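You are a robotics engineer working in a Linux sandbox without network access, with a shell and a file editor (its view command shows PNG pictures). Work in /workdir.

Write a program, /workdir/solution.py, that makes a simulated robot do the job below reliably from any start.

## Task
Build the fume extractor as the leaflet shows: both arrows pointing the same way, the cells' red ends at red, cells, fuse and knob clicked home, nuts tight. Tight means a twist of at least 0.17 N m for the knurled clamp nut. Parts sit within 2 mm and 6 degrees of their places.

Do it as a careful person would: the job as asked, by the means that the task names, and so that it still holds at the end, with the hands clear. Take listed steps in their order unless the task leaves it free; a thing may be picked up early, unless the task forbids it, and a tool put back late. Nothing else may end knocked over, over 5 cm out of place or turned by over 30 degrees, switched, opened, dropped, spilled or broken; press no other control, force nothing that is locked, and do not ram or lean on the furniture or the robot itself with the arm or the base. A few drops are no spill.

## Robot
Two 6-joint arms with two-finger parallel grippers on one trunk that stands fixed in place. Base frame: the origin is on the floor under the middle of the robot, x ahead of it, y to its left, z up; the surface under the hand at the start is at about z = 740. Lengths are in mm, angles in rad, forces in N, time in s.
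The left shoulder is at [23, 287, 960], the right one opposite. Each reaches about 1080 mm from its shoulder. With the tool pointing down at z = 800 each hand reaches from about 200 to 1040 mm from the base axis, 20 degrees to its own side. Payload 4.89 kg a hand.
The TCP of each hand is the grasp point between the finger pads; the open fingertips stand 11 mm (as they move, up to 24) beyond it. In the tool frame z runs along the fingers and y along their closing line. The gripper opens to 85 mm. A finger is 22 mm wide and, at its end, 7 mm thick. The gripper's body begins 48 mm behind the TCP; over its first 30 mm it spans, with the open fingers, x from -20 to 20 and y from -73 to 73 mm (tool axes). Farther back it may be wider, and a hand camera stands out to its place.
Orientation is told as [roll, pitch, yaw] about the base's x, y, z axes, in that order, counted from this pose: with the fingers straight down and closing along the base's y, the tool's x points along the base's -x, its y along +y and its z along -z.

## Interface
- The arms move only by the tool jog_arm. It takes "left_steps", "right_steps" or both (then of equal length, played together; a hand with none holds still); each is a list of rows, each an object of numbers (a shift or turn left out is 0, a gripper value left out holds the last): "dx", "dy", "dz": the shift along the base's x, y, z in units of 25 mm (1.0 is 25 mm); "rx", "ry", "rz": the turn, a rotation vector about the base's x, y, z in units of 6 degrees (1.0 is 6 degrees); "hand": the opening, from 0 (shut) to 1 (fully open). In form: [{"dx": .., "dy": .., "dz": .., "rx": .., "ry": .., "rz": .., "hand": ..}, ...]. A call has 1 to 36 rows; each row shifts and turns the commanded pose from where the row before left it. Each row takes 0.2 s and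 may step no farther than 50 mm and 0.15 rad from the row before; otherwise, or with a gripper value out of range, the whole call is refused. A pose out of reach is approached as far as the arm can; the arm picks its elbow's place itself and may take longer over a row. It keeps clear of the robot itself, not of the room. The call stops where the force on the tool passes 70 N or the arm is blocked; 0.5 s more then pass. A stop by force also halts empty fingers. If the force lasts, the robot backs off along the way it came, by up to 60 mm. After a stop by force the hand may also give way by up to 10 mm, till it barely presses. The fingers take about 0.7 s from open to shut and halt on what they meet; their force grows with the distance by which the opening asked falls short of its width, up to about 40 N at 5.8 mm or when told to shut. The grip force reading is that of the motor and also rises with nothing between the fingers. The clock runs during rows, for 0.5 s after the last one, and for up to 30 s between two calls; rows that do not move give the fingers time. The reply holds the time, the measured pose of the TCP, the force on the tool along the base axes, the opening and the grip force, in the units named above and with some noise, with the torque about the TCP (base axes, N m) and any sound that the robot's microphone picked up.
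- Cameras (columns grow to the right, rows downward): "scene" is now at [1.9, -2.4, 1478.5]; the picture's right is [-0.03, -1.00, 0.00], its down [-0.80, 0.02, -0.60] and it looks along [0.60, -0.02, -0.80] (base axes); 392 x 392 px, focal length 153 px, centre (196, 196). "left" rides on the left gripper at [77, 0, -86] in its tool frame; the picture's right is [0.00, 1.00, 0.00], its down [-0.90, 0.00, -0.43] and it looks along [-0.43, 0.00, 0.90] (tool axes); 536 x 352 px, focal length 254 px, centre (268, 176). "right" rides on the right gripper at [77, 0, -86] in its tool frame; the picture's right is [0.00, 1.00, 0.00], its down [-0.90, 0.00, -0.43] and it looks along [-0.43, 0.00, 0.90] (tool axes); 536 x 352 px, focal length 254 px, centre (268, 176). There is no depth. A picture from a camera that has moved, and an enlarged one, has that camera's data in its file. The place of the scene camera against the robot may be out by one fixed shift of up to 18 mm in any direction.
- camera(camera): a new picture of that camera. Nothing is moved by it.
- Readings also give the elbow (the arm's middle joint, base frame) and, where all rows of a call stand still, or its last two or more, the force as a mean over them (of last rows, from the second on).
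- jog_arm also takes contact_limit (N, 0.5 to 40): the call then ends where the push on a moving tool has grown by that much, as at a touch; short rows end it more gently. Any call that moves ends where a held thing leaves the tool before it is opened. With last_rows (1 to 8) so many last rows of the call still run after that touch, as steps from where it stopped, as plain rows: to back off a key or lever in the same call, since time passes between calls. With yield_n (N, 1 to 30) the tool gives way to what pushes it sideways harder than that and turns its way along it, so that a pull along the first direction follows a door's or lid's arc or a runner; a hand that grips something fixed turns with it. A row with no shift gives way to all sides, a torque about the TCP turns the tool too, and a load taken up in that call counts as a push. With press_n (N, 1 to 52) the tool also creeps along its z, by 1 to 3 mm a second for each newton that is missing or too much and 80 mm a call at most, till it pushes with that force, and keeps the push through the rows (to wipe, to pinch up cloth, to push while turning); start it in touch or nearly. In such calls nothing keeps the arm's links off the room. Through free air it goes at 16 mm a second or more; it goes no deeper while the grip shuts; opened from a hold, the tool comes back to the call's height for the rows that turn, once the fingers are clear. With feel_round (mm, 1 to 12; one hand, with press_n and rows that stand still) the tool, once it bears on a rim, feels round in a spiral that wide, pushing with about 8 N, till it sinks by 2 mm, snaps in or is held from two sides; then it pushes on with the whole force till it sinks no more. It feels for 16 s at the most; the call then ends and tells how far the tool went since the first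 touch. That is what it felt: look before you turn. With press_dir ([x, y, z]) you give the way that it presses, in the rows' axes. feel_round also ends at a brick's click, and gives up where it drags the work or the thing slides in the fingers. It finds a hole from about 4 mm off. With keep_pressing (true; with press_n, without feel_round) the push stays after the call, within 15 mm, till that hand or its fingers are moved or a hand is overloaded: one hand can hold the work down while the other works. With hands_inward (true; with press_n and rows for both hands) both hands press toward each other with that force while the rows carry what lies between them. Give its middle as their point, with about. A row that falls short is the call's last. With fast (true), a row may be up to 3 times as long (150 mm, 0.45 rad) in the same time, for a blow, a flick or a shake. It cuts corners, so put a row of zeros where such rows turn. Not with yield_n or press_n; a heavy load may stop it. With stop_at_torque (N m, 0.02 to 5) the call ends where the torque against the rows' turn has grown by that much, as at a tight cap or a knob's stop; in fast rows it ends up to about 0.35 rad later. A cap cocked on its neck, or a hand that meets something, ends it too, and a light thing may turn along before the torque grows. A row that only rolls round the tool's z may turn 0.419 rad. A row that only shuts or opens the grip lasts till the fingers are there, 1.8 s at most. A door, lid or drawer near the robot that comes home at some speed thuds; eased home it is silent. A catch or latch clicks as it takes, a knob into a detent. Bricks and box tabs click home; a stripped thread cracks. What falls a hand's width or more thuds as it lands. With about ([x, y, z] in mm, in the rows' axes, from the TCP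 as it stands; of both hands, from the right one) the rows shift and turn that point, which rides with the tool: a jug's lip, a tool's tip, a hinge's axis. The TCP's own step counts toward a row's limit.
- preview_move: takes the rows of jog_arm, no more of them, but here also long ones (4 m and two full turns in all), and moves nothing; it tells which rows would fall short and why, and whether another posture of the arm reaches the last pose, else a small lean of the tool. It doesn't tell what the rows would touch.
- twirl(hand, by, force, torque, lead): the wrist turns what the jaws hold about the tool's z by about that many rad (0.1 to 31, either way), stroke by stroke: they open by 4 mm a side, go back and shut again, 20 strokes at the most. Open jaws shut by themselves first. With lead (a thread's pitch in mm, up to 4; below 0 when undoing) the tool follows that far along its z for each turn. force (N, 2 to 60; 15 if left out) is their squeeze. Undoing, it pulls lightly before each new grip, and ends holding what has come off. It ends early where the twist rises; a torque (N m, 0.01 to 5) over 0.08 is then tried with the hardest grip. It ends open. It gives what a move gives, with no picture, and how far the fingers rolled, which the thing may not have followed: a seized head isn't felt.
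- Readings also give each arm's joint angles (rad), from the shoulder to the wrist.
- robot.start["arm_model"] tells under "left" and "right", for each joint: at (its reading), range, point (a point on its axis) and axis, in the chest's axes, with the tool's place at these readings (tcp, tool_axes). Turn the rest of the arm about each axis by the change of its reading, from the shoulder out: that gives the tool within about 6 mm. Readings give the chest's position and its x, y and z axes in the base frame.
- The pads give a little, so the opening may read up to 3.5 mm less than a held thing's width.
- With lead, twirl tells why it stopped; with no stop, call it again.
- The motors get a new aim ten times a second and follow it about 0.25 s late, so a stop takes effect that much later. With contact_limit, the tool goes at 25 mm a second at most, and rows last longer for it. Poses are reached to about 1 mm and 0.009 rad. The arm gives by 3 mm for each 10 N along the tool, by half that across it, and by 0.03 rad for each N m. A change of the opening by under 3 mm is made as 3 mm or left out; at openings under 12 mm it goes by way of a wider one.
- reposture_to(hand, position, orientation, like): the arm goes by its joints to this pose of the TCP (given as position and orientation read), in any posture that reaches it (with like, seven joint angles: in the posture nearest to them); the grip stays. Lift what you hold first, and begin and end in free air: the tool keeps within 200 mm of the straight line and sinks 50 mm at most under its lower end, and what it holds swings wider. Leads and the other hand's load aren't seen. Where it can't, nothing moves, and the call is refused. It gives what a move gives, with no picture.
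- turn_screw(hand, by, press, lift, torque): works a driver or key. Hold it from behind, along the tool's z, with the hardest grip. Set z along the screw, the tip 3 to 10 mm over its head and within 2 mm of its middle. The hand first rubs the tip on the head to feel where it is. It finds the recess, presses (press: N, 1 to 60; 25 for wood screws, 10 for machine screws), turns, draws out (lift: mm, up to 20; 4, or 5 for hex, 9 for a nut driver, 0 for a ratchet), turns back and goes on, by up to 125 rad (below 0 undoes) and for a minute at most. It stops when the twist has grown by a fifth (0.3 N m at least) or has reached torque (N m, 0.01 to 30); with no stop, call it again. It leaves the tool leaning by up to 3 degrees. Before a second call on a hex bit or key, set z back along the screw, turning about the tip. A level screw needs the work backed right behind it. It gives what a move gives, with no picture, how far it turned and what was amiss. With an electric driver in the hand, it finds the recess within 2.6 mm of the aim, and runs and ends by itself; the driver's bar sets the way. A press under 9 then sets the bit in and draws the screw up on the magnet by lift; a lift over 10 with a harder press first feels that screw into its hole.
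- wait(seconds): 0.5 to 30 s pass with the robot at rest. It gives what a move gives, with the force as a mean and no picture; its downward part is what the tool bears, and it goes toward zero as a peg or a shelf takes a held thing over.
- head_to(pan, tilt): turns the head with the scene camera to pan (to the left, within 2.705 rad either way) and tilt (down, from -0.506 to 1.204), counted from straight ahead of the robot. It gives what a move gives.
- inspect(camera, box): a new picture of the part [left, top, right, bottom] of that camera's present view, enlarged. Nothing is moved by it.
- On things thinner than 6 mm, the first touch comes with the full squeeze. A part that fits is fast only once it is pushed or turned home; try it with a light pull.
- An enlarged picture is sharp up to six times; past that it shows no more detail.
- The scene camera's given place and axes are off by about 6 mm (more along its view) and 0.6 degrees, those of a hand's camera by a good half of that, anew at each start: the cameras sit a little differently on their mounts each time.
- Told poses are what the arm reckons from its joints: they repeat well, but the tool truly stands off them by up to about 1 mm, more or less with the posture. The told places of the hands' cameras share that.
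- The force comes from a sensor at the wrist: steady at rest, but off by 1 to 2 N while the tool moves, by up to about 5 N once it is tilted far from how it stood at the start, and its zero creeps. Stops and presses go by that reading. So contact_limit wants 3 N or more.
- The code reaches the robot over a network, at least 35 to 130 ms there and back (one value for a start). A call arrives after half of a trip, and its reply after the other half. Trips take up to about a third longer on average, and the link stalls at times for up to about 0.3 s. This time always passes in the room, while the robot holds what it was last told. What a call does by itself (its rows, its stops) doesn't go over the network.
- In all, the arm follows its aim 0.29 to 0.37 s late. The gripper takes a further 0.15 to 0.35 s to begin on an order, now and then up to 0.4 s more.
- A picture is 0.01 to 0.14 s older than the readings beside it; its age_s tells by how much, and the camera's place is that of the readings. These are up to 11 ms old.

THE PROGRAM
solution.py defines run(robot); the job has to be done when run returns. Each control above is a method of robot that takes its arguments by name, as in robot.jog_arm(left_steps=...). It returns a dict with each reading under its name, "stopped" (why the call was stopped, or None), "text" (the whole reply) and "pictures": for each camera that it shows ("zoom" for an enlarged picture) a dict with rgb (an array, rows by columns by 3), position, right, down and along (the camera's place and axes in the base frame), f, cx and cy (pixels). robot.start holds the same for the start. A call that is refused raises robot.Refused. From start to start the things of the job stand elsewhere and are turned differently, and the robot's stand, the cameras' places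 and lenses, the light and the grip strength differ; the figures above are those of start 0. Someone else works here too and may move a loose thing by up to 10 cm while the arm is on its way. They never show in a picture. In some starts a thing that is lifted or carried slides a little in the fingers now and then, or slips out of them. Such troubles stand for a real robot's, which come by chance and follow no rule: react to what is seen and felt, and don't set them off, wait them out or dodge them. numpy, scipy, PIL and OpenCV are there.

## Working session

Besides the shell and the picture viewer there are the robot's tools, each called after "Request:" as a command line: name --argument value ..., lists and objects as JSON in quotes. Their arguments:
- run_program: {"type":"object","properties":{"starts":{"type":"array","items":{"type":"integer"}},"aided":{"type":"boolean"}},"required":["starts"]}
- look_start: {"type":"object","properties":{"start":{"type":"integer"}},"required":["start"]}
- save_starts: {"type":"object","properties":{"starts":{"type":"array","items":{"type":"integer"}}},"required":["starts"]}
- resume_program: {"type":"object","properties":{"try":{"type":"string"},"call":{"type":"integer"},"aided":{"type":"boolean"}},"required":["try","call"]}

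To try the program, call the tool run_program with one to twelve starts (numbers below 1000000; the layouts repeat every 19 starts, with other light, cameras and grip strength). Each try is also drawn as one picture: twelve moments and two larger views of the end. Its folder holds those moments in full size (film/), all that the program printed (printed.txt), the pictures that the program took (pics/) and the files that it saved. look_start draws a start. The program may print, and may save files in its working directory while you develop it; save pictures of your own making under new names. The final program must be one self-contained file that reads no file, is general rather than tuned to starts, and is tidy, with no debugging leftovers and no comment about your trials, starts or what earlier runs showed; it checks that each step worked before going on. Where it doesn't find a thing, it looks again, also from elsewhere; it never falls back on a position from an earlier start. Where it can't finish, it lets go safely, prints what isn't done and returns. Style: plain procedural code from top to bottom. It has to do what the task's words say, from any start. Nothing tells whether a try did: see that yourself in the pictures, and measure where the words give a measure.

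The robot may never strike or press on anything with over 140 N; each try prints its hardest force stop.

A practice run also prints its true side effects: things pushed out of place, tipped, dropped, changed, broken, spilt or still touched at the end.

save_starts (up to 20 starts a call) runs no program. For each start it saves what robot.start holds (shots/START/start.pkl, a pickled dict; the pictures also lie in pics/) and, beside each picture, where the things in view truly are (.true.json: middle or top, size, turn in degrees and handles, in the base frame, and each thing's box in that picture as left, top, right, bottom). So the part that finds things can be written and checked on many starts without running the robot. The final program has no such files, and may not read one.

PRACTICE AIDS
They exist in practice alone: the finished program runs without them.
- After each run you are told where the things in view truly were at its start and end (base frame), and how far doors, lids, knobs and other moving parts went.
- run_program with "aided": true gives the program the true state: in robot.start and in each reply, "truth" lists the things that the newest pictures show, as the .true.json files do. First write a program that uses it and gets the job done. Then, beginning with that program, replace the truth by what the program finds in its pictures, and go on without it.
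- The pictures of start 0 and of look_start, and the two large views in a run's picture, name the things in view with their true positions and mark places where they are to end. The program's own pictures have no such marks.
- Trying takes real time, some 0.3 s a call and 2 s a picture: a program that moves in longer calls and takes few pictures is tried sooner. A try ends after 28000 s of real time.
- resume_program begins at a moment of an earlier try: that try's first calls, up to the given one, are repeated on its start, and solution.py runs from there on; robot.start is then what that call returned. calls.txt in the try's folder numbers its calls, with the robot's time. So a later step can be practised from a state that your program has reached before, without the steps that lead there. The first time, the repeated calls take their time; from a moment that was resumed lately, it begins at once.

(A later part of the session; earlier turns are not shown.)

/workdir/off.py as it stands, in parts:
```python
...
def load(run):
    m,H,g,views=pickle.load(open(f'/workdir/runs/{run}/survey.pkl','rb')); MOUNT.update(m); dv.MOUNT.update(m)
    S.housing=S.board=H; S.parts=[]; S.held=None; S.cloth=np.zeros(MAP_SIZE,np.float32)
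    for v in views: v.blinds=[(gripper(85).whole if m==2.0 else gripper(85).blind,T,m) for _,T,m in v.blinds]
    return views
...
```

```bash
cd /workdir && cat src/e_room.py src/f_start.py src/g_plan.py
```

```text
# ---------------------------------------------------------------- what is in the way

MAP_CORNER, MAP_SIZE, REACHES = np.array([-480, -700]), (900, 1400), np.array([0, 1, 2, 3, 4, 6, 9])
LINK_SKIN = 50 * np.r_[ring(1, 0, sides=10), ring(0.7, -0.7, sides=8), [-Z]]


def things(without=None):
    """The models and poses of all that is known to lie about."""
    return [(HOUSING, S.housing), (FIXTURES, S.board), (LEAFLET, S.board)] + [
        (part.kind.model, part.T) for part in S.parts if part is not without and part.T is not None]


def map_cell(points):
    cell = np.round(np.asarray(points)[..., :2] - S.board[:2, 3] - MAP_CORNER).astype(int)
    return np.clip(cell[..., 0], 0, MAP_SIZE[0] - 1), np.clip(cell[..., 1], 0, MAP_SIZE[1] - 1)


def map_places(x, y):
    return np.stack(np.meshgrid(x, y, indexing="ij"), -1) + S.board[:2, 3] + MAP_CORNER


def table_height():
    return S.board[2, 3] - BOARD


def obstacles(without=None):
    """The height of everything, millimetre by millimetre, and the greatest height within each of the reaches."""
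    heights = S.cloth + np.float32(table_height())
    for model, T in things(without):
        for corners, planes in zip(model.corners, model.planes):
            corners, normals = carry(T, corners), planes[:, :3] @ T[:3, :3].T
            x, y = map_cell(corners)
            covered = np.zeros((np.ptp(x) + 1, np.ptp(y) + 1), np.uint8)
            cv2.fillConvexPoly(covered, cv2.convexHull(np.c_[y - y.min(), x - x.min()].astype(np.int32)), 1)
            up = normals[:, 2] > 0.2
            places = map_places(np.arange(x.min(), x.max() + 1), np.arange(y.min(), y.max() + 1))
            tops = ((normals @ T[:3, 3] - planes[:, 3])[up] - places @ normals[up, :2].T) / normals[up, 2]
            region = heights[x.min():x.max() + 1, y.min():y.max() + 1]
            np.maximum(region, covered * np.minimum(tops.min(2, initial=9999), corners[:, 2].max()), out=region)
    return np.array([cv2.dilate(heights, cv2.getStructuringElement(cv2.MORPH_ELLIPSE, (2 * r + 1,) * 2)) for r in REACHES])


def clearance(room, points):
    """About how near the points come to anything, up to the largest reach; below 0 if they are inside."""
    x, y = map_cell(points)
    above = (points[:, 2] - room[:, x, y]).min(1)
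    return min(above[0], REACHES[-1], np.hypot(REACHES[:-1], np.maximum(above[1:], 0)).min())


def arm_clearance(room, hand, T, width):
    """The clearance of the gripper's body and the arm's links; below 0 also where the arm does not get there."""
    arm = posture(hand, T)
    if not arm.good:
        return -1.0
    spine = np.vstack([np.linspace(a, b, 2 + int(np.linalg.norm(b - a) / 30)) for a, b in arm.links])
    return clearance(room, np.r_[carry(T, gripper(width).body), (spine[:, None] + LINK_SKIN).reshape(-1, 3)])


def in_free_air(room, hand, T, width, load=np.zeros((0, 3))):
    lower = shift(z=-8) @ T
    return arm_clearance(room, hand, lower, width) > 5 and clearance(room, carry(lower, np.r_[gripper(width).fingers, load])) > 8


def travel(hand, goal, width=None, rest=0):
    """Takes the tool to the goal: straight up as far as needed, across, and straight down."""
    other = "left" if hand == "right" else "right"
    if S.working == other:
        S.working = None
        travel(other, PARKED[other])
    S.working = None if goal is PARKED[hand] else hand
    room, start, widest = obstacles(), tool(hand), max(opening(hand), round(width or 0))
    load = np.zeros((0, 3)) if S.held is None else carry(inv(S.held.G), S.held.kind.crust)
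    for level in np.arange(min(start[2, 3], goal[2, 3]), table_height() + 330, 15):
        up, over = (shift(z=max(0, level - T[2, 3])) @ T for T in (start, goal))
        if all(in_free_air(room, hand, T, widest, load) for T in [up] + between(hand, up, over, 20)):
            break
    if up[2, 3] > start[2, 3] and move(hand, up, stride=30):
        return False
    stopped = move(hand, over, width=width, rest=rest if over[2, 3] == goal[2, 3] else 0)
    if not stopped and over[2, 3] > goal[2, 3]:
        stopped = move(hand, goal, stride=25, rest=rest)
    return not stopped and np.linalg.norm((tool(hand) - goal)[:3, 3]) < 4


PARKED = {hand: shift(330, 560 * side, 1040) @ DOWN for hand, side in SIDE.items()}


# ---------------------------------------------------------------- taking pictures

def view_of(camera, shot):
    rgb = np.asarray(shot["rgb"])
    R = Rotation.from_matrix(np.stack([shot["right"], shot["down"], shot["along"]], 1)).as_matrix()
    smooth = cv2.GaussianBlur((rgb * S.gain[camera]).astype(np.float32), (0, 0), 0.7)
    blinds = [(gripper(opening(hand)).whole, tool(hand), 2.0) for hand in SIDE if hand != camera]
    blinds += [(gripper(opening(camera)).blind, tool(camera), 1.5)] if camera in SIDE else []
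    return SimpleNamespace(camera=camera, rgb=rgb, smooth=smooth, told=frame(shot["position"], R), f=shot["f"],
                           middle=np.array([shot["cx"], shot["cy"]]), blinds=blinds, grain=3.0, maps={})


def viewpoint(hand, T):
    """Where a picture would be taken from with the tool at T."""
    shot = S.robot.start["pictures"][hand]
    return SimpleNamespace(camera=hand, rgb=shot["rgb"], told=T @ CAMERA, f=shot["f"], middle=np.array([shot["cx"], shot["cy"]]),
                           blinds=[(gripper(opening(hand)).blind, T, 1.5)])


def picture(hand, points=None, border=0.0):
    """A new view from a hand's camera, enlarged round the points and a border (mm) if there are any."""
    if points is None:
        shot = call("camera", camera=hand)["pictures"][hand]
    else:
        wide = viewpoint(hand, tool(hand))
        size = np.array(wide.rgb.shape[1::-1])
        pixels = np.clip(project(wide, np.vstack([points + border * step for step in (X, -X, Y, -Y, Z, -Z)])), 0, size)
        span = size * np.clip((np.ptp(pixels, axis=0) / size).max(), 1 / 6, 1)
        corner = np.clip((pixels.min(0) + pixels.max(0) - span) / 2, 0, size - span)
        shot = call("inspect", camera=hand, box=np.r_[corner, corner + span].tolist())["pictures"]["zoom"]
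    R = np.stack([shot["right"], shot["down"], shot["along"]], 1)
    S.offset[hand] = (frame(shot["position"], R) @ inv(CAMERA))[:3, 3] - reading(hand, "position")
    return view_of(hand, shot)


def aimed(point, distance, yaw, tilt=0.0):
    """The tool's pose that puts a point a little above the middle of the picture, clear of the fingers."""
    T = turn(Z, yaw) @ turn(Y, -tilt) @ DOWN
    return frame(point - carry(T @ CAMERA, (0, -0.07 * distance, distance))) @ T


def nearer_hand(point):
    return "left" if point[1] > 0 else "right"


def look_at(point, size, hand, part=None, count=2, first=0.0):
    """Close views of a place from well apart directions, the first from about the given yaw."""
    room, others, views, used = obstacles(), things(part), [], []
    spots = point + 0.3 * size * np.r_[ring(1, 0, sides=6), [Z]]
    for _ in range(count):
        options = []
        for yaw, tilt, distance in itertools.product(range(-150, 151, 30), (0, 15), (150 + size, 210 + size)):
            T = aimed(point, distance, yaw, tilt)
            if all(abs(yaw - other) >= 60 for other in used) and in_free_air(room, hand, T, opening(hand)):
                shown = len(unhidden(viewpoint(hand, T), spots, np.arange(len(spots)), others))
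                swing = abs(abs(yaw - used[-1]) - 90) if used else abs(yaw - first)
                options.append((swing - 30 * shown + distance - tilt, yaw, T))
        if not options:
            break
        _, yaw, T = min(options, key=lambda option: option[0])
        used.append(yaw)
        travel(hand, T, rest=2)
        views.append(picture(hand, spots, 0.45 * size + 8))
    return views


# ---------------------------------------------------------------- finding the housing and truing the cameras

def biggest_blob(mask):
    count, labels, stats, middles = cv2.connectedComponentsWithStats(mask.astype(np.uint8))
    return middles[1 + stats[1:, cv2.CC_STAT_AREA].argmax()] if count > 1 else None


def pads_seen(hand):
    """The pose of the hand's own pads in its camera."""
    pads = gripper(opening(hand)).pads
    view = picture(hand, carry(tool(hand), pads.hull), 9)
    view.blinds = []
    rough = match(pads, [("black", *skin(pads.corners[0])), ("black", *skin(pads.corners[1]))], tool(hand), [view], 1.2, (6, 6, 6))[1]
    found = fit(pads, rough, [view], (4, 4, 4, 0.4, 0.4, 0.4), (2, 1.2, 0.7, 0.5))
    return SimpleNamespace(seen=inv(eye_of(view)) @ found.T, told=view.told, support=found.support)


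def housing_seen(hand, step=1.5):
    """Fits the housing to a new picture, from about where it was."""
    view = picture(hand, carry(S.housing, HOUSING.hull), 10)
    others = things()[1:] + ([] if S.held is None else [(S.held.kind.model, tool(hand) @ inv(S.held.G))])
    rough = match(HOUSING, (), S.housing, [view], step, (4, 4, 4), others)[1]
    found = fit(HOUSING, rough, [view], (3, 3, 3, 1, 1, 1), (2.5, 1.5, 1, 0.6), others)
    return SimpleNamespace(T=found.T, seen=inv(eye_of(view)) @ found.T, told=view.told, support=found.support)


def true_camera(hand, pads, sightings):
    """Sets the camera's mount so that it sees the pads on the hand, and the housing in one place from everywhere."""
    ray = axes(5 * Z, Y, 5 * Z - CAMERA[:3, 3])

    def errors(x):
        mount, housing = nudge(x[:6]), S.housing @ nudge(x[6:])
        rows = [x[:6] / (5, 5, 5, 0.008, 0.008, 0.008)]
        rows += [difference(inv(ray) @ CAMERA @ mount @ p.seen @ ray) / (0.1, 0.1, 0.6, 0.01, 0.01, 0.01) for p in pads]
        rows += [difference(inv(housing) @ s.told @ mount @ s.seen) / (0.5, 0.5, 0.6, 0.003, 0.003, 0.002) for s in sightings]
        return np.concatenate(rows)

    x = least_squares(errors, np.zeros(12), loss="soft_l1", x_scale=np.tile(np.repeat([1, 0.005], 3), 2)).x
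    MOUNT[hand] = nudge(x[:6])
    S.housing = S.board = S.housing @ nudge(x[6:])


def find_housing(views):
    """The housing's pose from wide views, if one of them shows it."""
    paint = [("orange", *skin(HOUSING.corners[0])), ("black", *skin(HOUSING.corners[1]))]
    for view in views:
        pixel = biggest_blob(cv2.morphologyEx(tint(view, "orange"), cv2.MORPH_OPEN, np.ones((3, 3))))
        if pixel is not None:
            place = on_level(view, pixel, TABLE + 30) - 20 * Z
            rough = [match(HOUSING, paint, frame(place) @ turn(Z, yaw), [view], 5, (9, 9, 2)) for yaw in range(0, 360, 6)]
            T = match(HOUSING, paint, max(rough, key=lambda r: r[0])[1], [view], 2, (3, 3, 4))[1]
            found = fit(HOUSING, T, [view], (5, 5, 5, 0.5, 0.5, 3))
            if found.support > 0.25:
                return found.T
    return None


def wake(robot):
    S.robot, S.now, S.working, S.held, S.parts, S.heard = robot, robot.start, None, None, [], ""
    S.offset = {hand: np.zeros(3) for hand in SIDE}
    S.cloth = np.zeros(MAP_SIZE, np.float32)
    S.gain = {camera: 190 / np.median(np.reshape(shot["rgb"][:200], (-1, 3)), 0) for camera, shot in robot.start["pictures"].items()}
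    MOUNT.update({camera: np.eye(4) for camera in S.gain})


def get_ready():
    """Finds the housing and trues both cameras on it. Tells whether that worked."""
    pads = {hand: [pads_seen(hand)] for hand in SIDE}
    S.housing = S.board = np.eye(4)
    for hand in SIDE:
        true_camera(hand, pads[hand], [])
    views = sorted((picture(hand) for hand in SIDE), key=lambda view: -tint(view, "orange").sum())
    S.housing = S.board = find_housing(views)
    if S.housing is None:
        return False
    S.working = "left"
    for hand in ("right", "left"):
        sightings = []
        for yaw, tilt in ((-90, 0), (-45, 15), (0, 0), (45, 15), (90, 0)):
            goal = aimed(carry(S.housing, 30 * Z), 240, yaw, tilt)
            if in_free_air(obstacles(), hand, goal, 85) and travel(hand, goal, rest=3):
                sightings.append(housing_seen(hand, 2.0))
        pads[hand].append(pads_seen(hand))
        true_camera(hand, [p for p in pads[hand] if p.support > 0.3], [s for s in sightings if s.support > 0.3])
    return True


# ---------------------------------------------------------------- finding the loose parts

def silhouette(view, models, grow=2):
    """Where the view shows these models."""
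    mask, eye = np.zeros(view.rgb.shape[:2], np.uint8), inv(eye_of(view))
    for model, T, *_ in models:
        for corners in model.corners:
            corners = carry(T, corners)
            if carry(eye, corners)[:, 2].min() > 5:
                cv2.fillConvexPoly(mask, cv2.convexHull(np.clip(project(view, corners), -9999, 9999).astype(np.int32)), 1)
    return cv2.dilate(mask, np.ones((2 * grow + 1,) * 2)) > 0


def cloth_in(view):
    """Large coloured patches that are no part of the kit."""
    mask = (tint(view, "cloth") > 0) & ~silhouette(view, things() + view.blinds)
    width = int(view.f * 22 / (view.told[2, 3] - table_height()))
    seeds = cv2.erode(mask.astype(np.uint8), np.ones((width, width))) > 0
    labels = cv2.connectedComponents(cv2.morphologyEx(mask.astype(np.uint8), cv2.MORPH_OPEN, np.ones((5, 5))))[1]
    return np.isin(labels, labels[seeds]) & (labels > 0)


def map_cloth(views):
    """Notes where cloth lies about, as heaps that rise from their edges."""
    places = map_places(np.arange(0, MAP_SIZE[0], 2), np.arange(0, MAP_SIZE[1], 2))
    points = np.dstack([places, np.full(places.shape[:2], table_height() + 3)])
    yes, no = np.zeros((2, *places.shape[:2]), bool)
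    for view in views:
        pixels = project(view, points)
        shown = inside(view, pixels) & (sample(silhouette(view, things()[2:] + view.blinds).astype(np.uint8), pixels) == 0)
        cloth = sample(cloth_in(view).astype(np.uint8), pixels) > 0
        yes, no = yes | shown & cloth, no | shown & ~cloth
    inward = 2 * cv2.distanceTransform((yes & ~no).astype(np.uint8), cv2.DIST_L2, 3)
    S.cloth = cv2.resize(np.minimum(1.3 * inward, 75), MAP_SIZE[::-1])


def surface_under(view, pixel, heights, above):
    """The place on the surface that a thing rests on, whose middle is seen at this pixel so far above it."""
    origin, ray = sight(view, pixel)
    points = origin + ray * np.arange(60, 1200, 2.0)[:, None]
    ground = heights[map_cell(points)]
    first = np.argmax(points[:, 2] < ground + above)
    return np.r_[points[first, :2], ground[first]]


def likely_places(kind, views, in_housing):
    """Places where the views show something of the part's colour that nothing known accounts for, the likeliest first."""
    colour, heights, places = kind.paint[0][0], obstacles()[0], []
    for view in views:
        known = things()[2:] + view.blinds + [(HOUSING, S.housing)] * (not in_housing)
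        if colour in ("plain", "pale"):
            known += [(RAISED, S.board)]
            shown = (edge_maps(view, 1).max(0) > 0.15) * tint(view, "plain")
        else:
            shown = tint(view, colour)
        shown = shown * ~silhouette(view, known) * ~cv2.dilate(cloth_in(view).astype(np.uint8), np.ones((5, 5))).astype(bool)
        width = kind.size * view.f / (view.told[2, 3] - table_height())
        dense = cv2.GaussianBlur(shown.astype(np.float32), (0, 0), 0.25 * width)
        for v, u in np.argwhere((dense > 0.06) & (dense == cv2.dilate(dense, np.ones((int(0.6 * width),) * 2)))):
            place = surface_under(view, (u + 0.5, v + 0.5), heights, kind.size / 4 if kind is not COVER else 8)
            x, y, _ = carry(inv(S.board), place)
            if -400 < x < 200 and abs(y) < 450:
                places.append((dense[v, u], place))
    chosen = []
    for _, place in sorted(places, key=lambda p: -p[0]):
        if all(np.linalg.norm((place - other)[:2]) > 0.3 * kind.size + 8 for other in chosen):
            chosen.append(place)
    return chosen


def best_views(views, point, size, others, count=3):
    """Those of the views that show a place best."""
    spots = point + size / 4 * (ring(1, 1, sides=8))
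    rated = [(len(unhidden(view, spots, np.arange(8), others)), -np.linalg.norm(view.told[:3, 3] - point), k)
             for k, view in enumerate(views)]
    return [views[k] for shown, _, k in sorted(rated, reverse=True)[:count] if shown > 2]


def spot(kind, place, views, poses=None):
    """Tries to recognise a part at a place in wide views."""
    others = things()
    return recognise(kind, poses or lying_at(kind, place), best_views(views, place, kind.size, others), others, 2 if poses else 6)


# ---------------------------------------------------------------- choosing how to take a part and set it down

def levelled(kind, T):
    """The pose of a lying round part, rolled so that its x axis is level."""
    if kind.round_about is None or kind is NUT or abs(T[2, :3] @ kind.round_about) > 0.7:
        return T
    return min((T @ turn(kind.round_about, degrees) for degrees in range(180)), key=lambda rolled: abs(rolled[2, 0]))


def variants(kind, T):
    return [T @ same for same in kind.alike]


def best_reach(room, hand, poses, way, shorts):
    """The easiest of the part's poses to have the hand at, with the fingers shut on it and open beside it."""
    options, best = [], SimpleNamespace(cost=np.inf)
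    for P in poses:
        T = P @ way.G
        tilt = angle(T[:3, 2], -Z)
        arm = posture(hand, T) if tilt < 63 else None
        if arm is not None and arm.good and posture(hand, shift(z=90) @ T).good:
            camera_low = max(0.0, -T[2, 0])
            cost = tilt / 8 + 6 * camera_low + arm.angles[3] ** 2 / 2 + max(0.0, arm.span - 700) / 25
            options.append((cost, P, T))
    for cost, P, T in sorted(options, key=lambda option: option[0]):
        if cost + 2 >= best.cost:
            break
        for short, gap in itertools.product(shorts, (6, 4, 2.5)):
            at, wide = shift(z=short) @ T, round(way.width + 2 * gap)
            total = cost + 2.5 * short + 6 - gap
            if total + 2 >= best.cost:
                continue
            fingers = np.r_[gripper(round(way.width)).fingers, gripper(wide).fingers]
            if clearance(room, carry(at, fingers)) < 0.2:
                continue
            beside = min(clearance(room, carry(shift(z=3) @ at, fingers)),
                         clearance(room, carry(at @ shift(z=-BACK), gripper(wide).fingers)))
            body = min(arm_clearance(room, hand, pose, wide) for pose in (at, at @ shift(z=-BACK)))
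            total += 7 / np.clip(beside, 0.1, 3.5) + max(0.0, 6 - body)
            if beside > 0.5 and body >= 2 and total < best.cost:
                best = SimpleNamespace(cost=total, P=P, short=short, wide=wide)
    return best


BACK = 14.0


def best_plan(part, goals, shorts, holds=None):
    """The best hand and hold for bringing the part from where it lies to one of the goals, or None."""
    room, best = obstacles(part), None
    for way, hand in itertools.product(holds or part.kind.holds, SIDE):
        cost = way.cost + (2 if S.working != hand else 0)
        take = best_reach(room, hand, variants(part.kind, levelled(part.kind, part.T)), way, range(way.give + 1))
        if cost + take.cost < (np.inf if best is None else best.cost):
            cost += take.cost + best_reach(room, hand, goals, way, shorts).cost
            if cost < (np.inf if best is None else best.cost):
                best = SimpleNamespace(cost=cost, hand=hand, way=way, take=take)
    return best


# ---------------------------------------------------------------- taking a part

def close_up(hand, kind, T, border=8):
    return picture(hand, carry(T, kind.model.hull), border)


def check_hold():
    """Measures in a new picture how the part sits in the fingers. Tells whether it is still there."""
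    held = S.held
    if not -4.5 < opening(held.hand) - held.width < 2.5:
        return False
    view = close_up(held.hand, held.kind, tool(held.hand) @ inv(held.G), 5)
    pads = held.G @ shift(z=fingertip(held.width) - 4)
    found = settle(held.kind, tool(held.hand) @ inv(held.G), [view], things(), (1.5, 0.5, 0.8, 0.7, 4, 0.7), pivot=pads)
    held.worth = found.worth
    held.G = inv(found.T) @ tool(held.hand)
    return True


def take(part, plan):
    """Picks the part up. Where it has been moved meanwhile, or is missed, the hand comes away empty."""
    hand, way, kind = plan.hand, plan.way, part.kind
    grasp = shift(z=plan.take.short) @ plan.take.P @ way.G
    if not travel(hand, grasp @ shift(z=-BACK - 6), plan.take.wide, rest=2):
        return False
    found = settle(kind, plan.take.P, [close_up(hand, kind, part.T)], things(part), (1, 1, 0.5, 1, 1, 1.5))
    if found.worth < 0.5 * part.worth:
        return False
    grasp = shift(z=plan.take.short) @ found.T @ way.G
    move(hand, grasp @ shift(z=-BACK), stride=10)
    if way.low:
        move(hand, shift(z=2) @ grasp, stride=4, contact_limit=8)
        if move(hand, shift(z=-4) @ grasp, stride=0.5, contact_limit=3):
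            move(hand, shift(z=0.8) @ tool(hand))
    elif move(hand, grasp, stride=3, contact_limit=6) and np.linalg.norm((tool(hand) - grasp)[:3, 3]) > 2:
        move(hand, tool(hand) @ shift(z=-BACK), stride=10)
        return False
    set_grip(hand, 0)
    if not -4.5 < opening(hand) - way.width < 2.5:
        set_grip(hand, plan.take.wide)
        move(hand, tool(hand) @ shift(z=-BACK), stride=10)
        return False
    G = inv(found.T) @ tool(hand)
    S.held = SimpleNamespace(kind=kind, hand=hand, width=way.width, G=G @ shift(y=inv(G)[1] @ [*kind.middle, 1]))
    part.T = None
    move(hand, shift(z=22) @ tool(hand), stride=6)
    return check_hold()


def let_go(wide):
    hand = S.held.hand
    S.held = None
    set_grip(hand, wide)
    move(hand, tool(hand) @ shift(z=-BACK), stride=7)


def line_up(seat, height):
    """Brings the held part to a height above its seat, and corrects by sight till it stands right over it."""
    hand = S.held.hand
    for _ in range(5):
        S.housing = housing_seen(hand, 1.0).T
        if not check_hold():
            return False
        goal = S.housing @ shift(z=height) @ seat
        error = carry(inv(goal) @ tool(hand) @ inv(S.held.G), S.held.kind.model.hull) - S.held.kind.model.hull
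        error = error @ seat[:3, :3].T
        if np.abs(error[:, :2]).max() < 0.35 and np.abs(error[:, 2]).max() < 1:
            break
        move(hand, shift(z=4) @ goal @ S.held.G, goal @ S.held.G, stride=10, rest=2)
    return True


def height_over(seat):
    return (inv(S.housing) @ tool(S.held.hand) @ inv(S.held.G) @ inv(seat) @ [*seat[:3, 3], 1])[2] - seat[2, 3]
```

```bash
cd /workdir && cat devtail.py xlib.py x2.py off.py t11.py dv.py mont.py; ls runs; ls runs/011_start0 2>/dev/null | head -30
```

```text
# ======== development tail (not part of the final program)
import json as _json, os as _os, time as _time, pickle as _pickle, glob as _glob
from PIL import Image as _Image
np.set_printoptions(suppress=True, precision=2, linewidth=220)
_log = open('log.txt', 'w'); _N = SimpleNamespace(calls=0, pics=0, t0=_time.time())
def log(*a):
    print(f"[{S.now['time']:6.1f} c{_N.calls}]", *a, file=_log, flush=True)
def say(*a):
    log(*a); print(*a)
def d6(T): return difference(T) * [1, 1, 1, 57.3, 57.3, 57.3]
def brief(h, o):
    extra = [l for l in o['text'].split('\n') if l and not l.startswith(('left_', 'right_', 'time', 'chest', 'head', 'truth'))]
    p = carry(inv(S.housing), tool(h)[:3, 3]) if getattr(S, 'housing', None) is not None else 0
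    return f"{h[0]} p={np.round(p,1)} o={np.degrees(o[h+'_orientation']).round(1)} F={o[h+'_contact_force']} M={o[h+'_ft_torque']} w={o[h+'_opening']} g={o[h+'_grip_force']} {' | '.join(extra)}"
_call = call
def call(name, **a):
    o = _call(name, **a); _N.calls += 1
    if 'left_position' in o:
        h = a.get('hand') or ('left' if 'left_steps' in a else 'right' if 'right_steps' in a else S.working or 'left')
        opts = {k: (np.round(v, 2).tolist() if k == 'press_dir' else v) for k, v in a.items() if not k.endswith('steps') and k != 'hand'}
        log('  ', name, len(a.get(h + '_steps', [])), opts or '', brief(h, o))
    return o
def overlay(view, items, others=(), s=1.5):
    im = cv2.resize(np.ascontiguousarray(view.rgb).astype(np.uint8), None, fx=s, fy=s, interpolation=cv2.INTER_CUBIC)
    for k, (m, T) in enumerate(items):
        for u in project(view, carry(T, m.points[edges_in_view(m, T, view, others)])):
            cv2.circle(im, (int((u[0] * s - 0.5) * 16), int((u[1] * s - 0.5) * 16)), 12, [(0, 255, 0), (0, 255, 255), (255, 0, 255)][k % 3], -1, cv2.LINE_AA, 4)
    return im
def show(tag, views, items, others=()):
    _N.pics += 1
    name = f"o{_N.pics:03d}_{tag.replace(' ', '_')}.jpg"
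    if views: _Image.fromarray(np.hstack([overlay(v, items, others) for v in views[:3]])).save(name, quality=88)
    return name
def layout(): return int(_os.getcwd().split('start')[-1].split('_')[0])
def truth():
    th = {}
    for f in _glob.glob(f'/workdir/shots/{layout() % 19}/pics/*.true.json'):
        for t in _json.load(open(f))['things']: th[(t['name'], tuple(t['centre']))] = t
    return list(th.values())
KINDS={'fan':FAN,'dust':DUST,'pleated':PLEATED,'carbon':CARBON,'guard':GUARD,'cell':CELL,'fuse':FUSE,'knob':KNOB,'cover':COVER,'nut':NUT}
_settle=settle
def settle(kind,T,views,others,*a,**k):
    r=_settle(kind,T,views,others,*a,**k)
    if not getattr(_N,'quiet',0): log('settle',kind.name,f'sup {r.support:.2f} col {r.colour:.2f} n {r.count} moved',d6(inv(T)@r.T),show(kind.name,views,[(kind.model,r.T)],others))
    return r
_rec=recognise
def recognise(kind,poses,views,others,*a,**k):
    _N.quiet=1; r=_rec(kind,poses,views,others,*a,**k); _N.quiet=0
    log('recognise',kind.name,f'sup {r.support:.2f} col {r.colour:.2f} n {r.count} at',carry(inv(S.board)@r.T,kind.middle),'up',r.T[2,:3],show('r_'+kind.name,views,[(kind.model,r.T)],others)); return r
_hs=housing_seen
def housing_seen(h,*a):
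    r=_hs(h,*a); log('housing',round(r.support,2),d6(inv(S.housing)@r.T)); return r
_bp=best_plan
def best_plan(part,goals,*a,**k):
    t=_time.time(); p=_bp(part,goals,*a,**k)
    log('plan',part.kind.name,f'{_time.time()-t:.1f}s',p and (round(p.cost,1),p.hand,[w is p.way for w in part.kind.holds].index(True),round(p.take.cost,1),p.take.short,p.take.wide)); return p
def truth_parts(views):
    for t in truth():
        ks=[k for n,k in KINDS.items() if n in t['name']]
        if not ks: continue
        P=np.array([*t['centre'][:2],S.board[2,3]-3])
        vs=sorted(views,key=lambda v:-len(unhidden(v,P+8*Z+ring(8,0,sides=6),np.arange(6),things()))*100+np.linalg.norm(v.told[:3,3]-P)/10)
        r=recognise(ks[0],lying_at(ks[0],P),vs[:4],things(),2)
        S.parts.append(SimpleNamespace(kind=ks[0],T=r.T,worth=r.worth))
def study(part):
    P=carry(part.T,part.kind.middle); hand=S.working or nearer_hand(P)
    if abs(P[1])>150: hand=nearer_hand(P)
    vs=look_at(P,part.kind.size,hand,part)
    r=recognise(part.kind,lying_at(part.kind,np.array([*P[:2],S.board[2,3]-3]))+[part.T],vs,things(part),3)
    part.T,part.worth=r.T,r.worth
SEATS=dict(fan=shift(DUCT_X,SLOTS[1][0],34),dust=shift(DUCT_X,SLOTS[4][0],34),pleated=shift(DUCT_X,SLOTS[3][0],34),carbon=shift(DUCT_X,SLOTS[2][0],34),
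  guard0=shift(DUCT_X,SLOTS[0][0],34),guard1=shift(DUCT_X,SLOTS[5][0],34),cell0=shift(*HOLDERS[0],15),cell1=shift(*HOLDERS[1],15),
  fuse=shift(*SOCKET,25.5),knob=shift(*SHAFT,24.5),cover=shift(DUCT_X,0,65),nut0=shift(*STUDS[0],69),nut1=shift(*STUDS[1],69))
def setup(robot):
    wake(robot); views=get_ready()
    travel('left',aimed(carry(S.board,(-150,-150,0)),380,0,-10),rest=2); views.append(picture('left'))
    travel('left',aimed(carry(S.board,(-150,-150,0)),380,-60,-10),rest=2); views.append(picture('left'))
    travel('left',aimed(carry(S.board,(0,200,0)),380,0,-10),rest=2); views.append(picture('left'))
    truth_parts(views)
def fetch(name,entry,shorts=(0,)):
    kind=KINDS[name.rstrip('01')]; seat=SEATS[name]
    part=[p for p in S.parts if p.kind is kind and not hasattr(p,'done')][0]; part.done=1
    log('=====',name); study(part)
    plan=best_plan(part,variants(kind,S.housing@seat),shorts,[w for w in kind.holds if w.cost<10 or kind is FUSE])
    if plan is None: say(name,'no plan'); return None
    if not take(part,plan): say(name,'take failed'); return None
    put=best_reach(obstacles(),plan.hand,variants(kind,S.housing@seat),S.held,[*shorts,shorts[-1]+1,shorts[-1]+2])
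    log('put',put.cost,getattr(put,'short',0),getattr(put,'wide',0))
    seat=inv(S.housing)@put.P
    travel(plan.hand,shift(z=entry+8)@put.P@S.held.G,rest=2)
    line_up(seat,entry+2.5)
    return part,plan.hand,seat,put
def lower(hand,seat,to,stride,limit):
    st=move(hand,shift(z=to-height_over(seat))@tool(hand),stride=stride,contact_limit=limit); say('  lower',to,'stopped',st,'h',round(height_over(seat),2)); return st
def press(hand,force,rows=6,**k):
    return call('jog_arm',**{hand+'_steps':[STILL]*rows},press_n=force,press_dir=[0,0,-1],**k)
def review(part,hand,seat):
    P=carry(S.housing@seat,part.kind.middle); vs=look_at(P,part.kind.size,hand,part)
    S.housing=housing_seen(hand,1.0).T
    r=recognise(part.kind,[S.housing@seat],vs,things(part),2); part.T=r.T
    say('  review',part.kind.name,round(r.support,2),d6(inv(seat)@inv(S.housing)@r.T))
def run(robot):
    setup(robot)
    jobs={6:['fan','dust','pleated','carbon','guard0','guard1','cover'],7:['cell0','cell1','knob','cover','nut0'],0:['fuse','knob','cell0'],1:['fuse','knob']}[layout()]
    for name in jobs:
        entry={'cell':17,'fuse':6.5,'knob':11,'cove':9,'nut0':6}.get(name[:4],61)
        got=fetch(name,entry,(0,) if name[:4]!='cell' else (0,2,4,6))
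        if not got: continue
        part,hand,seat,put=got; say(name)
        if entry>50:
            if lower(hand,seat,entry-6,1,4):
                press(hand,8,3,feel_round=2); say('  felt',round(height_over(seat),2))
            lower(hand,seat,4,5,8); lower(hand,seat,-2,1,4)
        else:
            lower(hand,seat,-2,1,4); check_hold()
            for f in ((8,15,25,35) if name[:4] in('cell','fuse','knob') else (5,)):
                r=press(hand,f); say('  press',f,round(height_over(seat),2),r[hand+'_contact_force'],[l for l in r['text'].split('\n') if 'sound' in l.lower() or 'click' in l])
                check_hold()
                if 'click' in r['text']: break
        if name[:3]=='nut':
            for by in (12,12):
                r=call('twirl',hand=hand,by=by,torque=0.22,lead=0.8); say('  twirl',round(height_over(seat),2),r['text'].split('\n')[-3:])
        let_go(put.wide); review(part,hand,seat)
    say('time',S.now['time'],_time.time()-_N.t0)
"""offline: load everything and a saved survey"""
import glob, os, time, pickle, json, sys
for _f in sorted(glob.glob('/workdir/src/*.py')): exec(compile(open(_f).read(),_f,'exec'))
np.set_printoptions(suppress=True,precision=2,linewidth=200)
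import dv
def load(run):
    m,H,g,views=pickle.load(open(f'/workdir/runs/{run}/survey.pkl','rb')); MOUNT.update(m); dv.MOUNT.update(m)
    S.housing=S.board=H; S.parts=[]; S.held=None; S.cloth=np.zeros(MAP_SIZE,np.float32)
    for v in views: v.blinds=[(gripper(85).whole if m==2.0 else gripper(85).blind,T,m) for _,T,m in v.blinds]
    return views
def truth(k):
    th={}
    for f in glob.glob(f'/workdir/shots/{k%19}/pics/*.true.json'):
        for t in json.load(open(f))['things']: th[(t['name'],tuple(t['centre']))]=t
    return list(th.values())
KINDS={'fan':FAN,'dust':DUST,'pleated':PLEATED,'carbon':CARBON,'guard':GUARD,'cell':CELL,'fuse':FUSE,'knob':KNOB,'cover':COVER,'nut':NUT}
from off import *
ims=[]
for k in map(int,sys.argv[1:]):
    views=load(f'010_start{k}')[10:]; th=truth(k); t0=time.time(); map_cloth(views); print('start',k,'cloth',time.time()-t0)
    for name,n in (('cell',2),('carbon',1),('dust',1),('cover',1),('fan',1),('pleated',1),('guard',2),('knob',1),('fuse',1),('nut',2)):
        kd=KINDS[name]; t0=time.time(); pl=likely_places(kd,views,False); t1=time.time()-t0
        tc=np.array([t['centre'] for t in th if name in t['name']]); out=[]; good=[]
        for p in pl[:n+2]:
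            r=spot(kd,p,views); d=np.linalg.norm(tc-carry(r.T,kd.middle),axis=1).min()
            out.append(f"[seed {np.linalg.norm((tc-p)[:,:2],axis=1).min():.0f} err {d:.1f} s{r.support:.2f} c{r.colour:.2f} w{r.worth:.2f} n{r.count}]")
            if d<3 and all(np.linalg.norm((g.T-r.T)[:3,3])>15 for g in good): good.append(r)
        S.parts+=[SimpleNamespace(kind=kd,T=g.T) for g in good]
        print(f' {name} {len(pl)} seeds {t1:.1f}s {time.time()-t0:.1f}s',*out)
    h=obstacles()[0]; ims.append(cv2.cvtColor(np.clip((h-735)*3,0,255).astype(np.uint8)[::-2,::-2],cv2.COLOR_GRAY2RGB))
    ims.append(cv2.resize(dv.overlay(views[2],[(p.kind.model,p.T) for p in S.parts],2,things()),None,fx=.65,fy=.65,interpolation=cv2.INTER_AREA))
dv.sheet(ims,'pics/a.png',2)
"""development helpers: load saved pictures as views, draw overlays"""
import json, glob, os, sys, time, pickle
from PIL import Image
for _f in sorted(glob.glob('/workdir/src/[a-c]*.py')): exec(compile(open(_f).read(),_f,'exec'))
np.set_printoptions(suppress=True,precision=2,linewidth=200)
MOUNT={'left':np.eye(4),'right':np.eye(4),'scene':np.eye(4)}
DOWN=frame(R=np.diag([-1.,1.,-1.]))
def gain(k,cam='left'):
    s=np.array(Image.open(f'/workdir/shots/{k}/pics/000_{cam}.png').convert('RGB')); return 190/np.median(s[:200].reshape(-1,3),0)
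def lv(p,cam,g=1.0):
    p=p[:-4] if p.endswith('.png') else p
    d=json.load(open(p+'.json')); rgb=np.array(Image.open(p+'.png').convert('RGB'))
    R=Rotation.from_matrix(np.stack([d['right'],d['down'],d['along']],1)).as_matrix()
    sm=cv2.GaussianBlur((rgb*g).astype(np.float32),(0,0),0.7)
    return SimpleNamespace(rgb=rgb,smooth=sm,told=frame(d['position'],R),f=d['f'],middle=np.array([d['cx'],d['cy']]),camera=cam,blinds=[],grain=3.0,name=p,maps={})
def overlay(view,items,s=2,others=()):
    im=cv2.resize(view.rgb,None,fx=s,fy=s,interpolation=cv2.INTER_CUBIC)
    for k,(m,T) in enumerate(items):
        idx=edges_in_view(m,T,view,others)
        for u in project(view,carry(T,m.points[idx])):
            cv2.circle(im,(int((u[0]*s-0.5)*16),int((u[1]*s-0.5)*16)),14,[(0,255,0),(0,255,255),(255,0,255),(0,0,255)][k%4],-1,cv2.LINE_AA,4)
    return im
def sheet(ims,out,cols=2):
    h=max(i.shape[0] for i in ims); w=max(i.shape[1] for i in ims); rows=(len(ims)+cols-1)//cols
    W=np.zeros((h*rows,w*cols,3),np.uint8)
    for k,i in enumerate(ims): W[(k//cols)*h:(k//cols)*h+i.shape[0],(k%cols)*w:(k%cols)*w+i.shape[1]]=i
    Image.fromarray(W).save(out)
def lv2(p,g=1.0):
    p=p[:-4] if p.endswith('.png') else p
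    d=json.load(open(p+'.json')); v=lv(p,d['camera'],g); v.now=d['now']
    v.tools={h:frame(v.now[h+'_position'],Rotation.from_euler('xyz',v.now[h+'_orientation']).as_matrix())@DOWN for h in('left','right')}
    v.blinds=[(gripper(round(v.now[v.camera+'_opening'])).blind,v.tools[v.camera],1.5)]
    return v
import sys
from PIL import Image, ImageDraw
def mont(out,files,cols=3,scale=1):
    ims=[Image.open(f).convert('RGB') for f in files]
    w=int(max(i.width for i in ims)*scale); h=int(max(i.height for i in ims)*scale)
    rows=(len(ims)+cols-1)//cols
    W=Image.new('RGB',(w*cols,h*rows))
    for k,(im,f) in enumerate(zip(ims,files)):
        if scale!=1: im=im.resize((int(im.width*scale),int(im.height*scale)),Image.LANCZOS)
        d=ImageDraw.Draw(im); d.text((3,3),'/'.join(f.split('/')[-3:])[-45:],fill=(255,255,0))
        W.paste(im,((k%cols)*w,(k//cols)*h))
    W.save(out)
if __name__=='__main__':
    mont(sys.argv[1],sys.argv[4:],int(sys.argv[2]),float(sys.argv[3]))
002_start1
003_start0
004_start0
005_start0
006_start0
007_start0
008_start0
009_start0
009_start1
009_start10
009_start6
010_start2
010_start3
010_start4
010_start5
011_start0
011_start1
011_start6
011_start7
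calls.txt
film
film.png
log.txt
o001_r_wire_guard.jpg
o002_r_dust_filter.jpg
o003_r_pleated_filter.jpg
o004_r_carbon_filter.jpg
o005_r_fan.jpg
o006_r_wire_guard.jpg
o007_r_cover.jpg
o008_r_cell.jpg
o009_r_nut.jpg
o010_r_cell.jpg
o011_r_nut.jpg
o012_r_fuse.jpg
o013_r_knob.jpg
o014_r_fuse.jpg
o015_fuse.jpg
o016_fuse.jpg
o017_fuse.jpg
o018_fuse.jpg
o019_fuse.jpg
o020_fuse.jpg
o021_fuse.jpg
o022_fuse.jpg
o023_fuse.jpg
o024_r_fuse.jpg
o025_r_knob.jpg
o026_knob.jpg
```

View /workdir/start0/pics/000_scene.png

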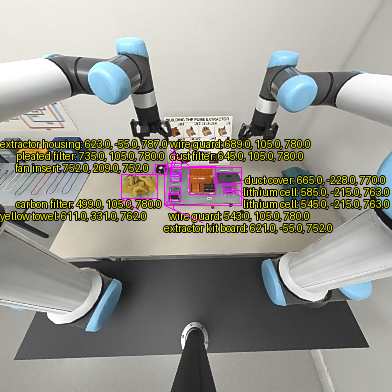

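View /workdir/pics/a.png

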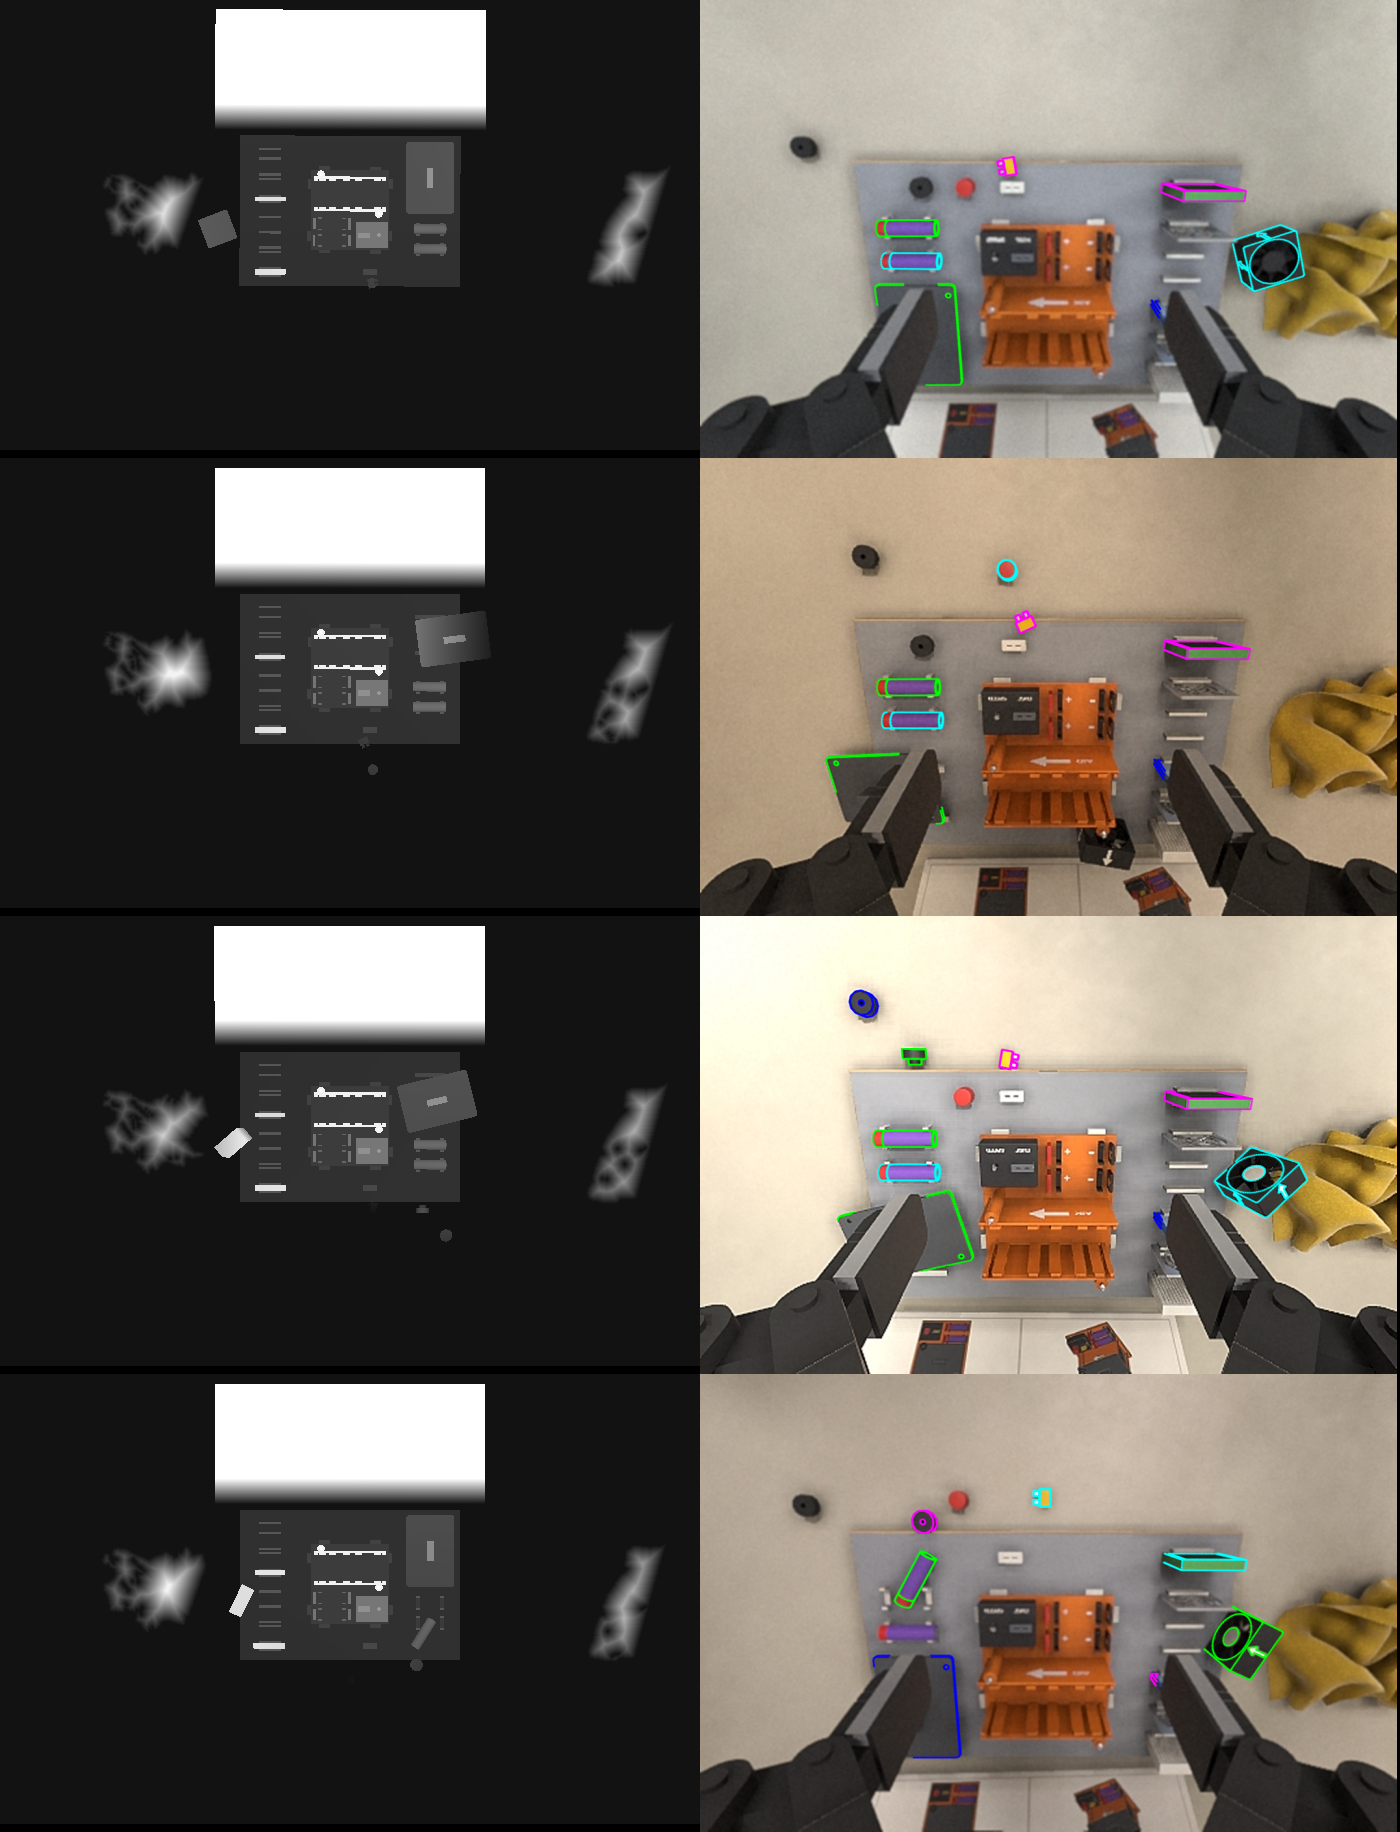

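```bash
cd /workdir && python3 mont.py pics/a.png 5 1.0 $(for k in 0 1 2 3 4 5 6 7 8 9 10 11 12 13 14 15 16 17 18; do echo shots/$k/pics/000_scene.png; done) && python3 - <<'E'
import json,glob
for k in range(19):
    th={}
    for f in glob.glob(f'/workdir/shots/{k}/pics/*.true.json'):
        for t in json.load(open(f))['things']: th[(t['name'],tuple(t['centre']))]=t
    h=[t for t in th.values() if 'housing' in t['name']][0]
    print(k,h['centre'],{kk:v for kk,v in h.items() if 'turn' in kk or 'yaw' in kk}, sorted(set(t['name'] for t in th.values()))[-3:])
E
grep -n "twirl\|===== nut" runs/011_start7/log.txt | sed 's/[a-z]* joints allow a turn.*\]//' | cut -c1-420; tail -22 runs/011_start7/log.txt | sed 's/[a-z]* joints allow a turn.*\]//' | cut -c1-300
```

```text
0 [623.0, -55.0, 787.0] {'yaw': -90.0} ['speed control knob', 'wire guard', 'yellow towel']
1 [723.0, 45.0, 787.0] {'yaw': -90.0} ['speed control knob', 'wire guard', 'yellow towel']
2 [673.0, -5.0, 787.0] {'yaw': -90.0} ['teal t-shirt', 'wire guard', 'yellow towel']
3 [723.0, -5.0, 787.0] {'yaw': -90.0} ['speed control knob', 'wire guard', 'yellow towel']
4 [723.0, 95.0, 787.0] {'yaw': -90.0} ['teal t-shirt', 'wire guard', 'yellow towel']
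5 [623.0, -105.0, 787.0] {'yaw': -90.0} ['speed control knob', 'wire guard', 'yellow towel']
6 [623.0, 45.0, 787.0] {'yaw': -90.0} ['speed control knob', 'teal t-shirt', 'wire guard']
7 [673.0, 45.0, 787.0] {'yaw': -90.0} ['speed control knob', 'wire guard', 'yellow towel']
8 [673.0, -55.0, 787.0] {'yaw': -90.0} ['teal t-shirt', 'wire guard', 'yellow towel']
9 [673.0, -5.0, 787.0] {'yaw': -90.0} ['speed control knob', 'wire guard', 'yellow towel']
10 [673.0, 95.0, 787.0] {'yaw': -90.0} ['teal t-shirt', 'wire guard', 'yellow towel']
239:[ 287.9 c215] ===== nut0
278:[ 367.8 c250]    twirl 0 {'by': 12, 'torque': 0.22, 'lead': 0.8} r p=[ -8.4 -57.9 102.3] o=[   0.3   -0.2 -117.7] F=[-0.1, -0.3, 0.7] M=[0.04, -0.04, -0.01] w=34.5 g=0.2 fingers rolled: 12.008 | strokes: 5
279:[ 367.8 c250]   twirl 2.79 ['head pan, tilt: [-0.052, 0.906]', 'fingers rolled: 12.008', 'strokes: 5']
280:[ 417.7 c251]    twirl 0 {'by': 12, 'torque': 0.22, 'lead': 0.8} r p=[ -7.9 -58.1 101.7] o=[ -0.6  -0.3 -84.9] F=[0.0, 0.4, 0.4] M=[-0.06, -0.02, 0.01] w=34.5 g=0.0 fingers rolled: 12.008 | strokes: 5
281:[ 417.7 c251]   twirl 2.19 ['head pan, tilt: [-0.052, 0.906]', 'fingers rolled: 12.008', 'strokes: 5']
[ 320.0 c243] housing 0.68 [ 0.02 -0.07 -0.56  0.02 -0.02  0.02]
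[ 320.0 c244] settle nut sup 0.93 col 1.00 n 99 moved [-0.   -0.02  0.01 -0.06  0.02  0.03] o069_nut.jpg
[ 321.9 c245]    jog_arm 5  r p=[ -7.3 -57.2 107.5] o=[ 0.   0.1 29.2] F=[-0.2, -0.2, 0.1] M=[0.03, -0.04, 0.0] w=22.8 g=44.0 
[ 321.9 c245] nut0
[ 324.2 c246]    jog_arm 11 {'contact_limit': 4} r p=[ -7.5 -57.7 103.2] o=[ 0.2  0.1 29.2] F=[0.3, -0.3, 0.9] M=[0.04, -0.03, 0.01] w=22.0 g=44.0  | stopped in row 8 (right hand): the force on the tool changed by as much as was asked; the commanded pose now lies on the row's line, as far along as t
[ 324.2 c246]   lower -2 stopped True h 4.12
[ 324.2 c247] settle nut sup 0.84 col 1.00 n 92 moved [-0.04  0.62 -0.16 -0.27  0.    0.08] o070_nut.jpg
[ 326.2 c248]    jog_arm 6 {'press_n': 5, 'press_dir': [0, 0, -1]} r p=[ -7.5 -57.8 103.4] o=[ 0.   0.1 29.2] F=[-0.7, -0.9, 4.9] M=[0.06, 0.01, 0.02] w=22.0 g=44.4 
[ 326.2 c248]   press 5 4.15 [-0.7, -0.9, 4.9] []
[ 326.2 c249] settle nut sup 0.77 col 1.00 n 91 moved [-0.01  0.08 -0.27  1.23 -0.02  0.06] o071_nut.jpg
[ 367.8 c250]    twirl 0 {'by': 12, 'torque': 0.22, 'lead': 0.8} r p=[ -8.4 -57.9 102.3] o=[   0.3   -0.2 -117.7] F=[-0.1, -0.3, 0.7] M=[0.04, -0.04, -0.01] w=34.5 g=0.2 fingers rolled: 12.008 | strokes: 5
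[ 367.8 c250]   twirl 2.79 ['head pan, tilt: [-0.052, 0.906]', 'fingers rolled: 12.008', 'strokes: 5']
[ 417.7 c251]    twirl 0 {'by': 12, 'torque': 0.22, 'lead': 0.8} r p=[ -7.9 -58.1 101.7] o=[ -0.6  -0.3 -84.9] F=[0.0, 0.4, 0.4] M=[-0.06, -0.02, 0.01] w=34.5 g=0.0 fingers rolled: 12.008 | strokes: 5
[ 417.7 c251]   twirl 2.19 ['head pan, tilt: [-0.052, 0.906]', 'fingers rolled: 12.008', 'strokes: 5']
[ 418.6 c252]    jog_arm 1  r p=[ -7.9 -58.1 101.7] o=[ -0.6  -0.3 -84.9] F=[0.0, 0.3, 0.7] M=[-0.05, -0.03, 0.0] w=34.5 g=0.1 
[ 419.8 c253]    jog_arm 3  r p=[ -8.  -58.2 115.1] o=[ -0.6  -0.3 -84.9] F=[-0.1, 0.1, -0.2] M=[0.0, -0.01, -0.01] w=34.5 g=0.0 
[ 423.4 c254]    jog_arm 13  r p=[-14.1 -58.5 153.9] o=[  0.1 -15.3   0. ] F=[-0.8, 0.2, 0.7] M=[0.0, -0.06, -0.01] w=34.5 g=0.1 
[ 427.1 c256]    jog_arm 14  r p=[ -7.3 -50.2 153.2] o=[ -0.1 -14.9 -90. ] F=[-0.7, -0.3, 1.2] M=[0.06, -0.11, 0.03] w=34.5 g=0.0 
[ 427.1 c258] housing 0.75 [ 0.28  0.1   0.21  0.36 -0.08 -0.12]
[ 427.1 c258] recognise nut sup 0.96 col 1.00 n 332 at [ -7.83 -57.81  79.15] up [-0. -0.  1.] o072_r_nut.jpg
[ 427.1 c258]   review nut 0.96 [ 0.44  0.11  1.41 -0.1   0.16 12.69]
[ 427.1 c258] time 427.1 661.0989837646484Traceback (most recent call last):
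  File "<stdin>", line 6, in <module>
IndexError: list index out of range
```

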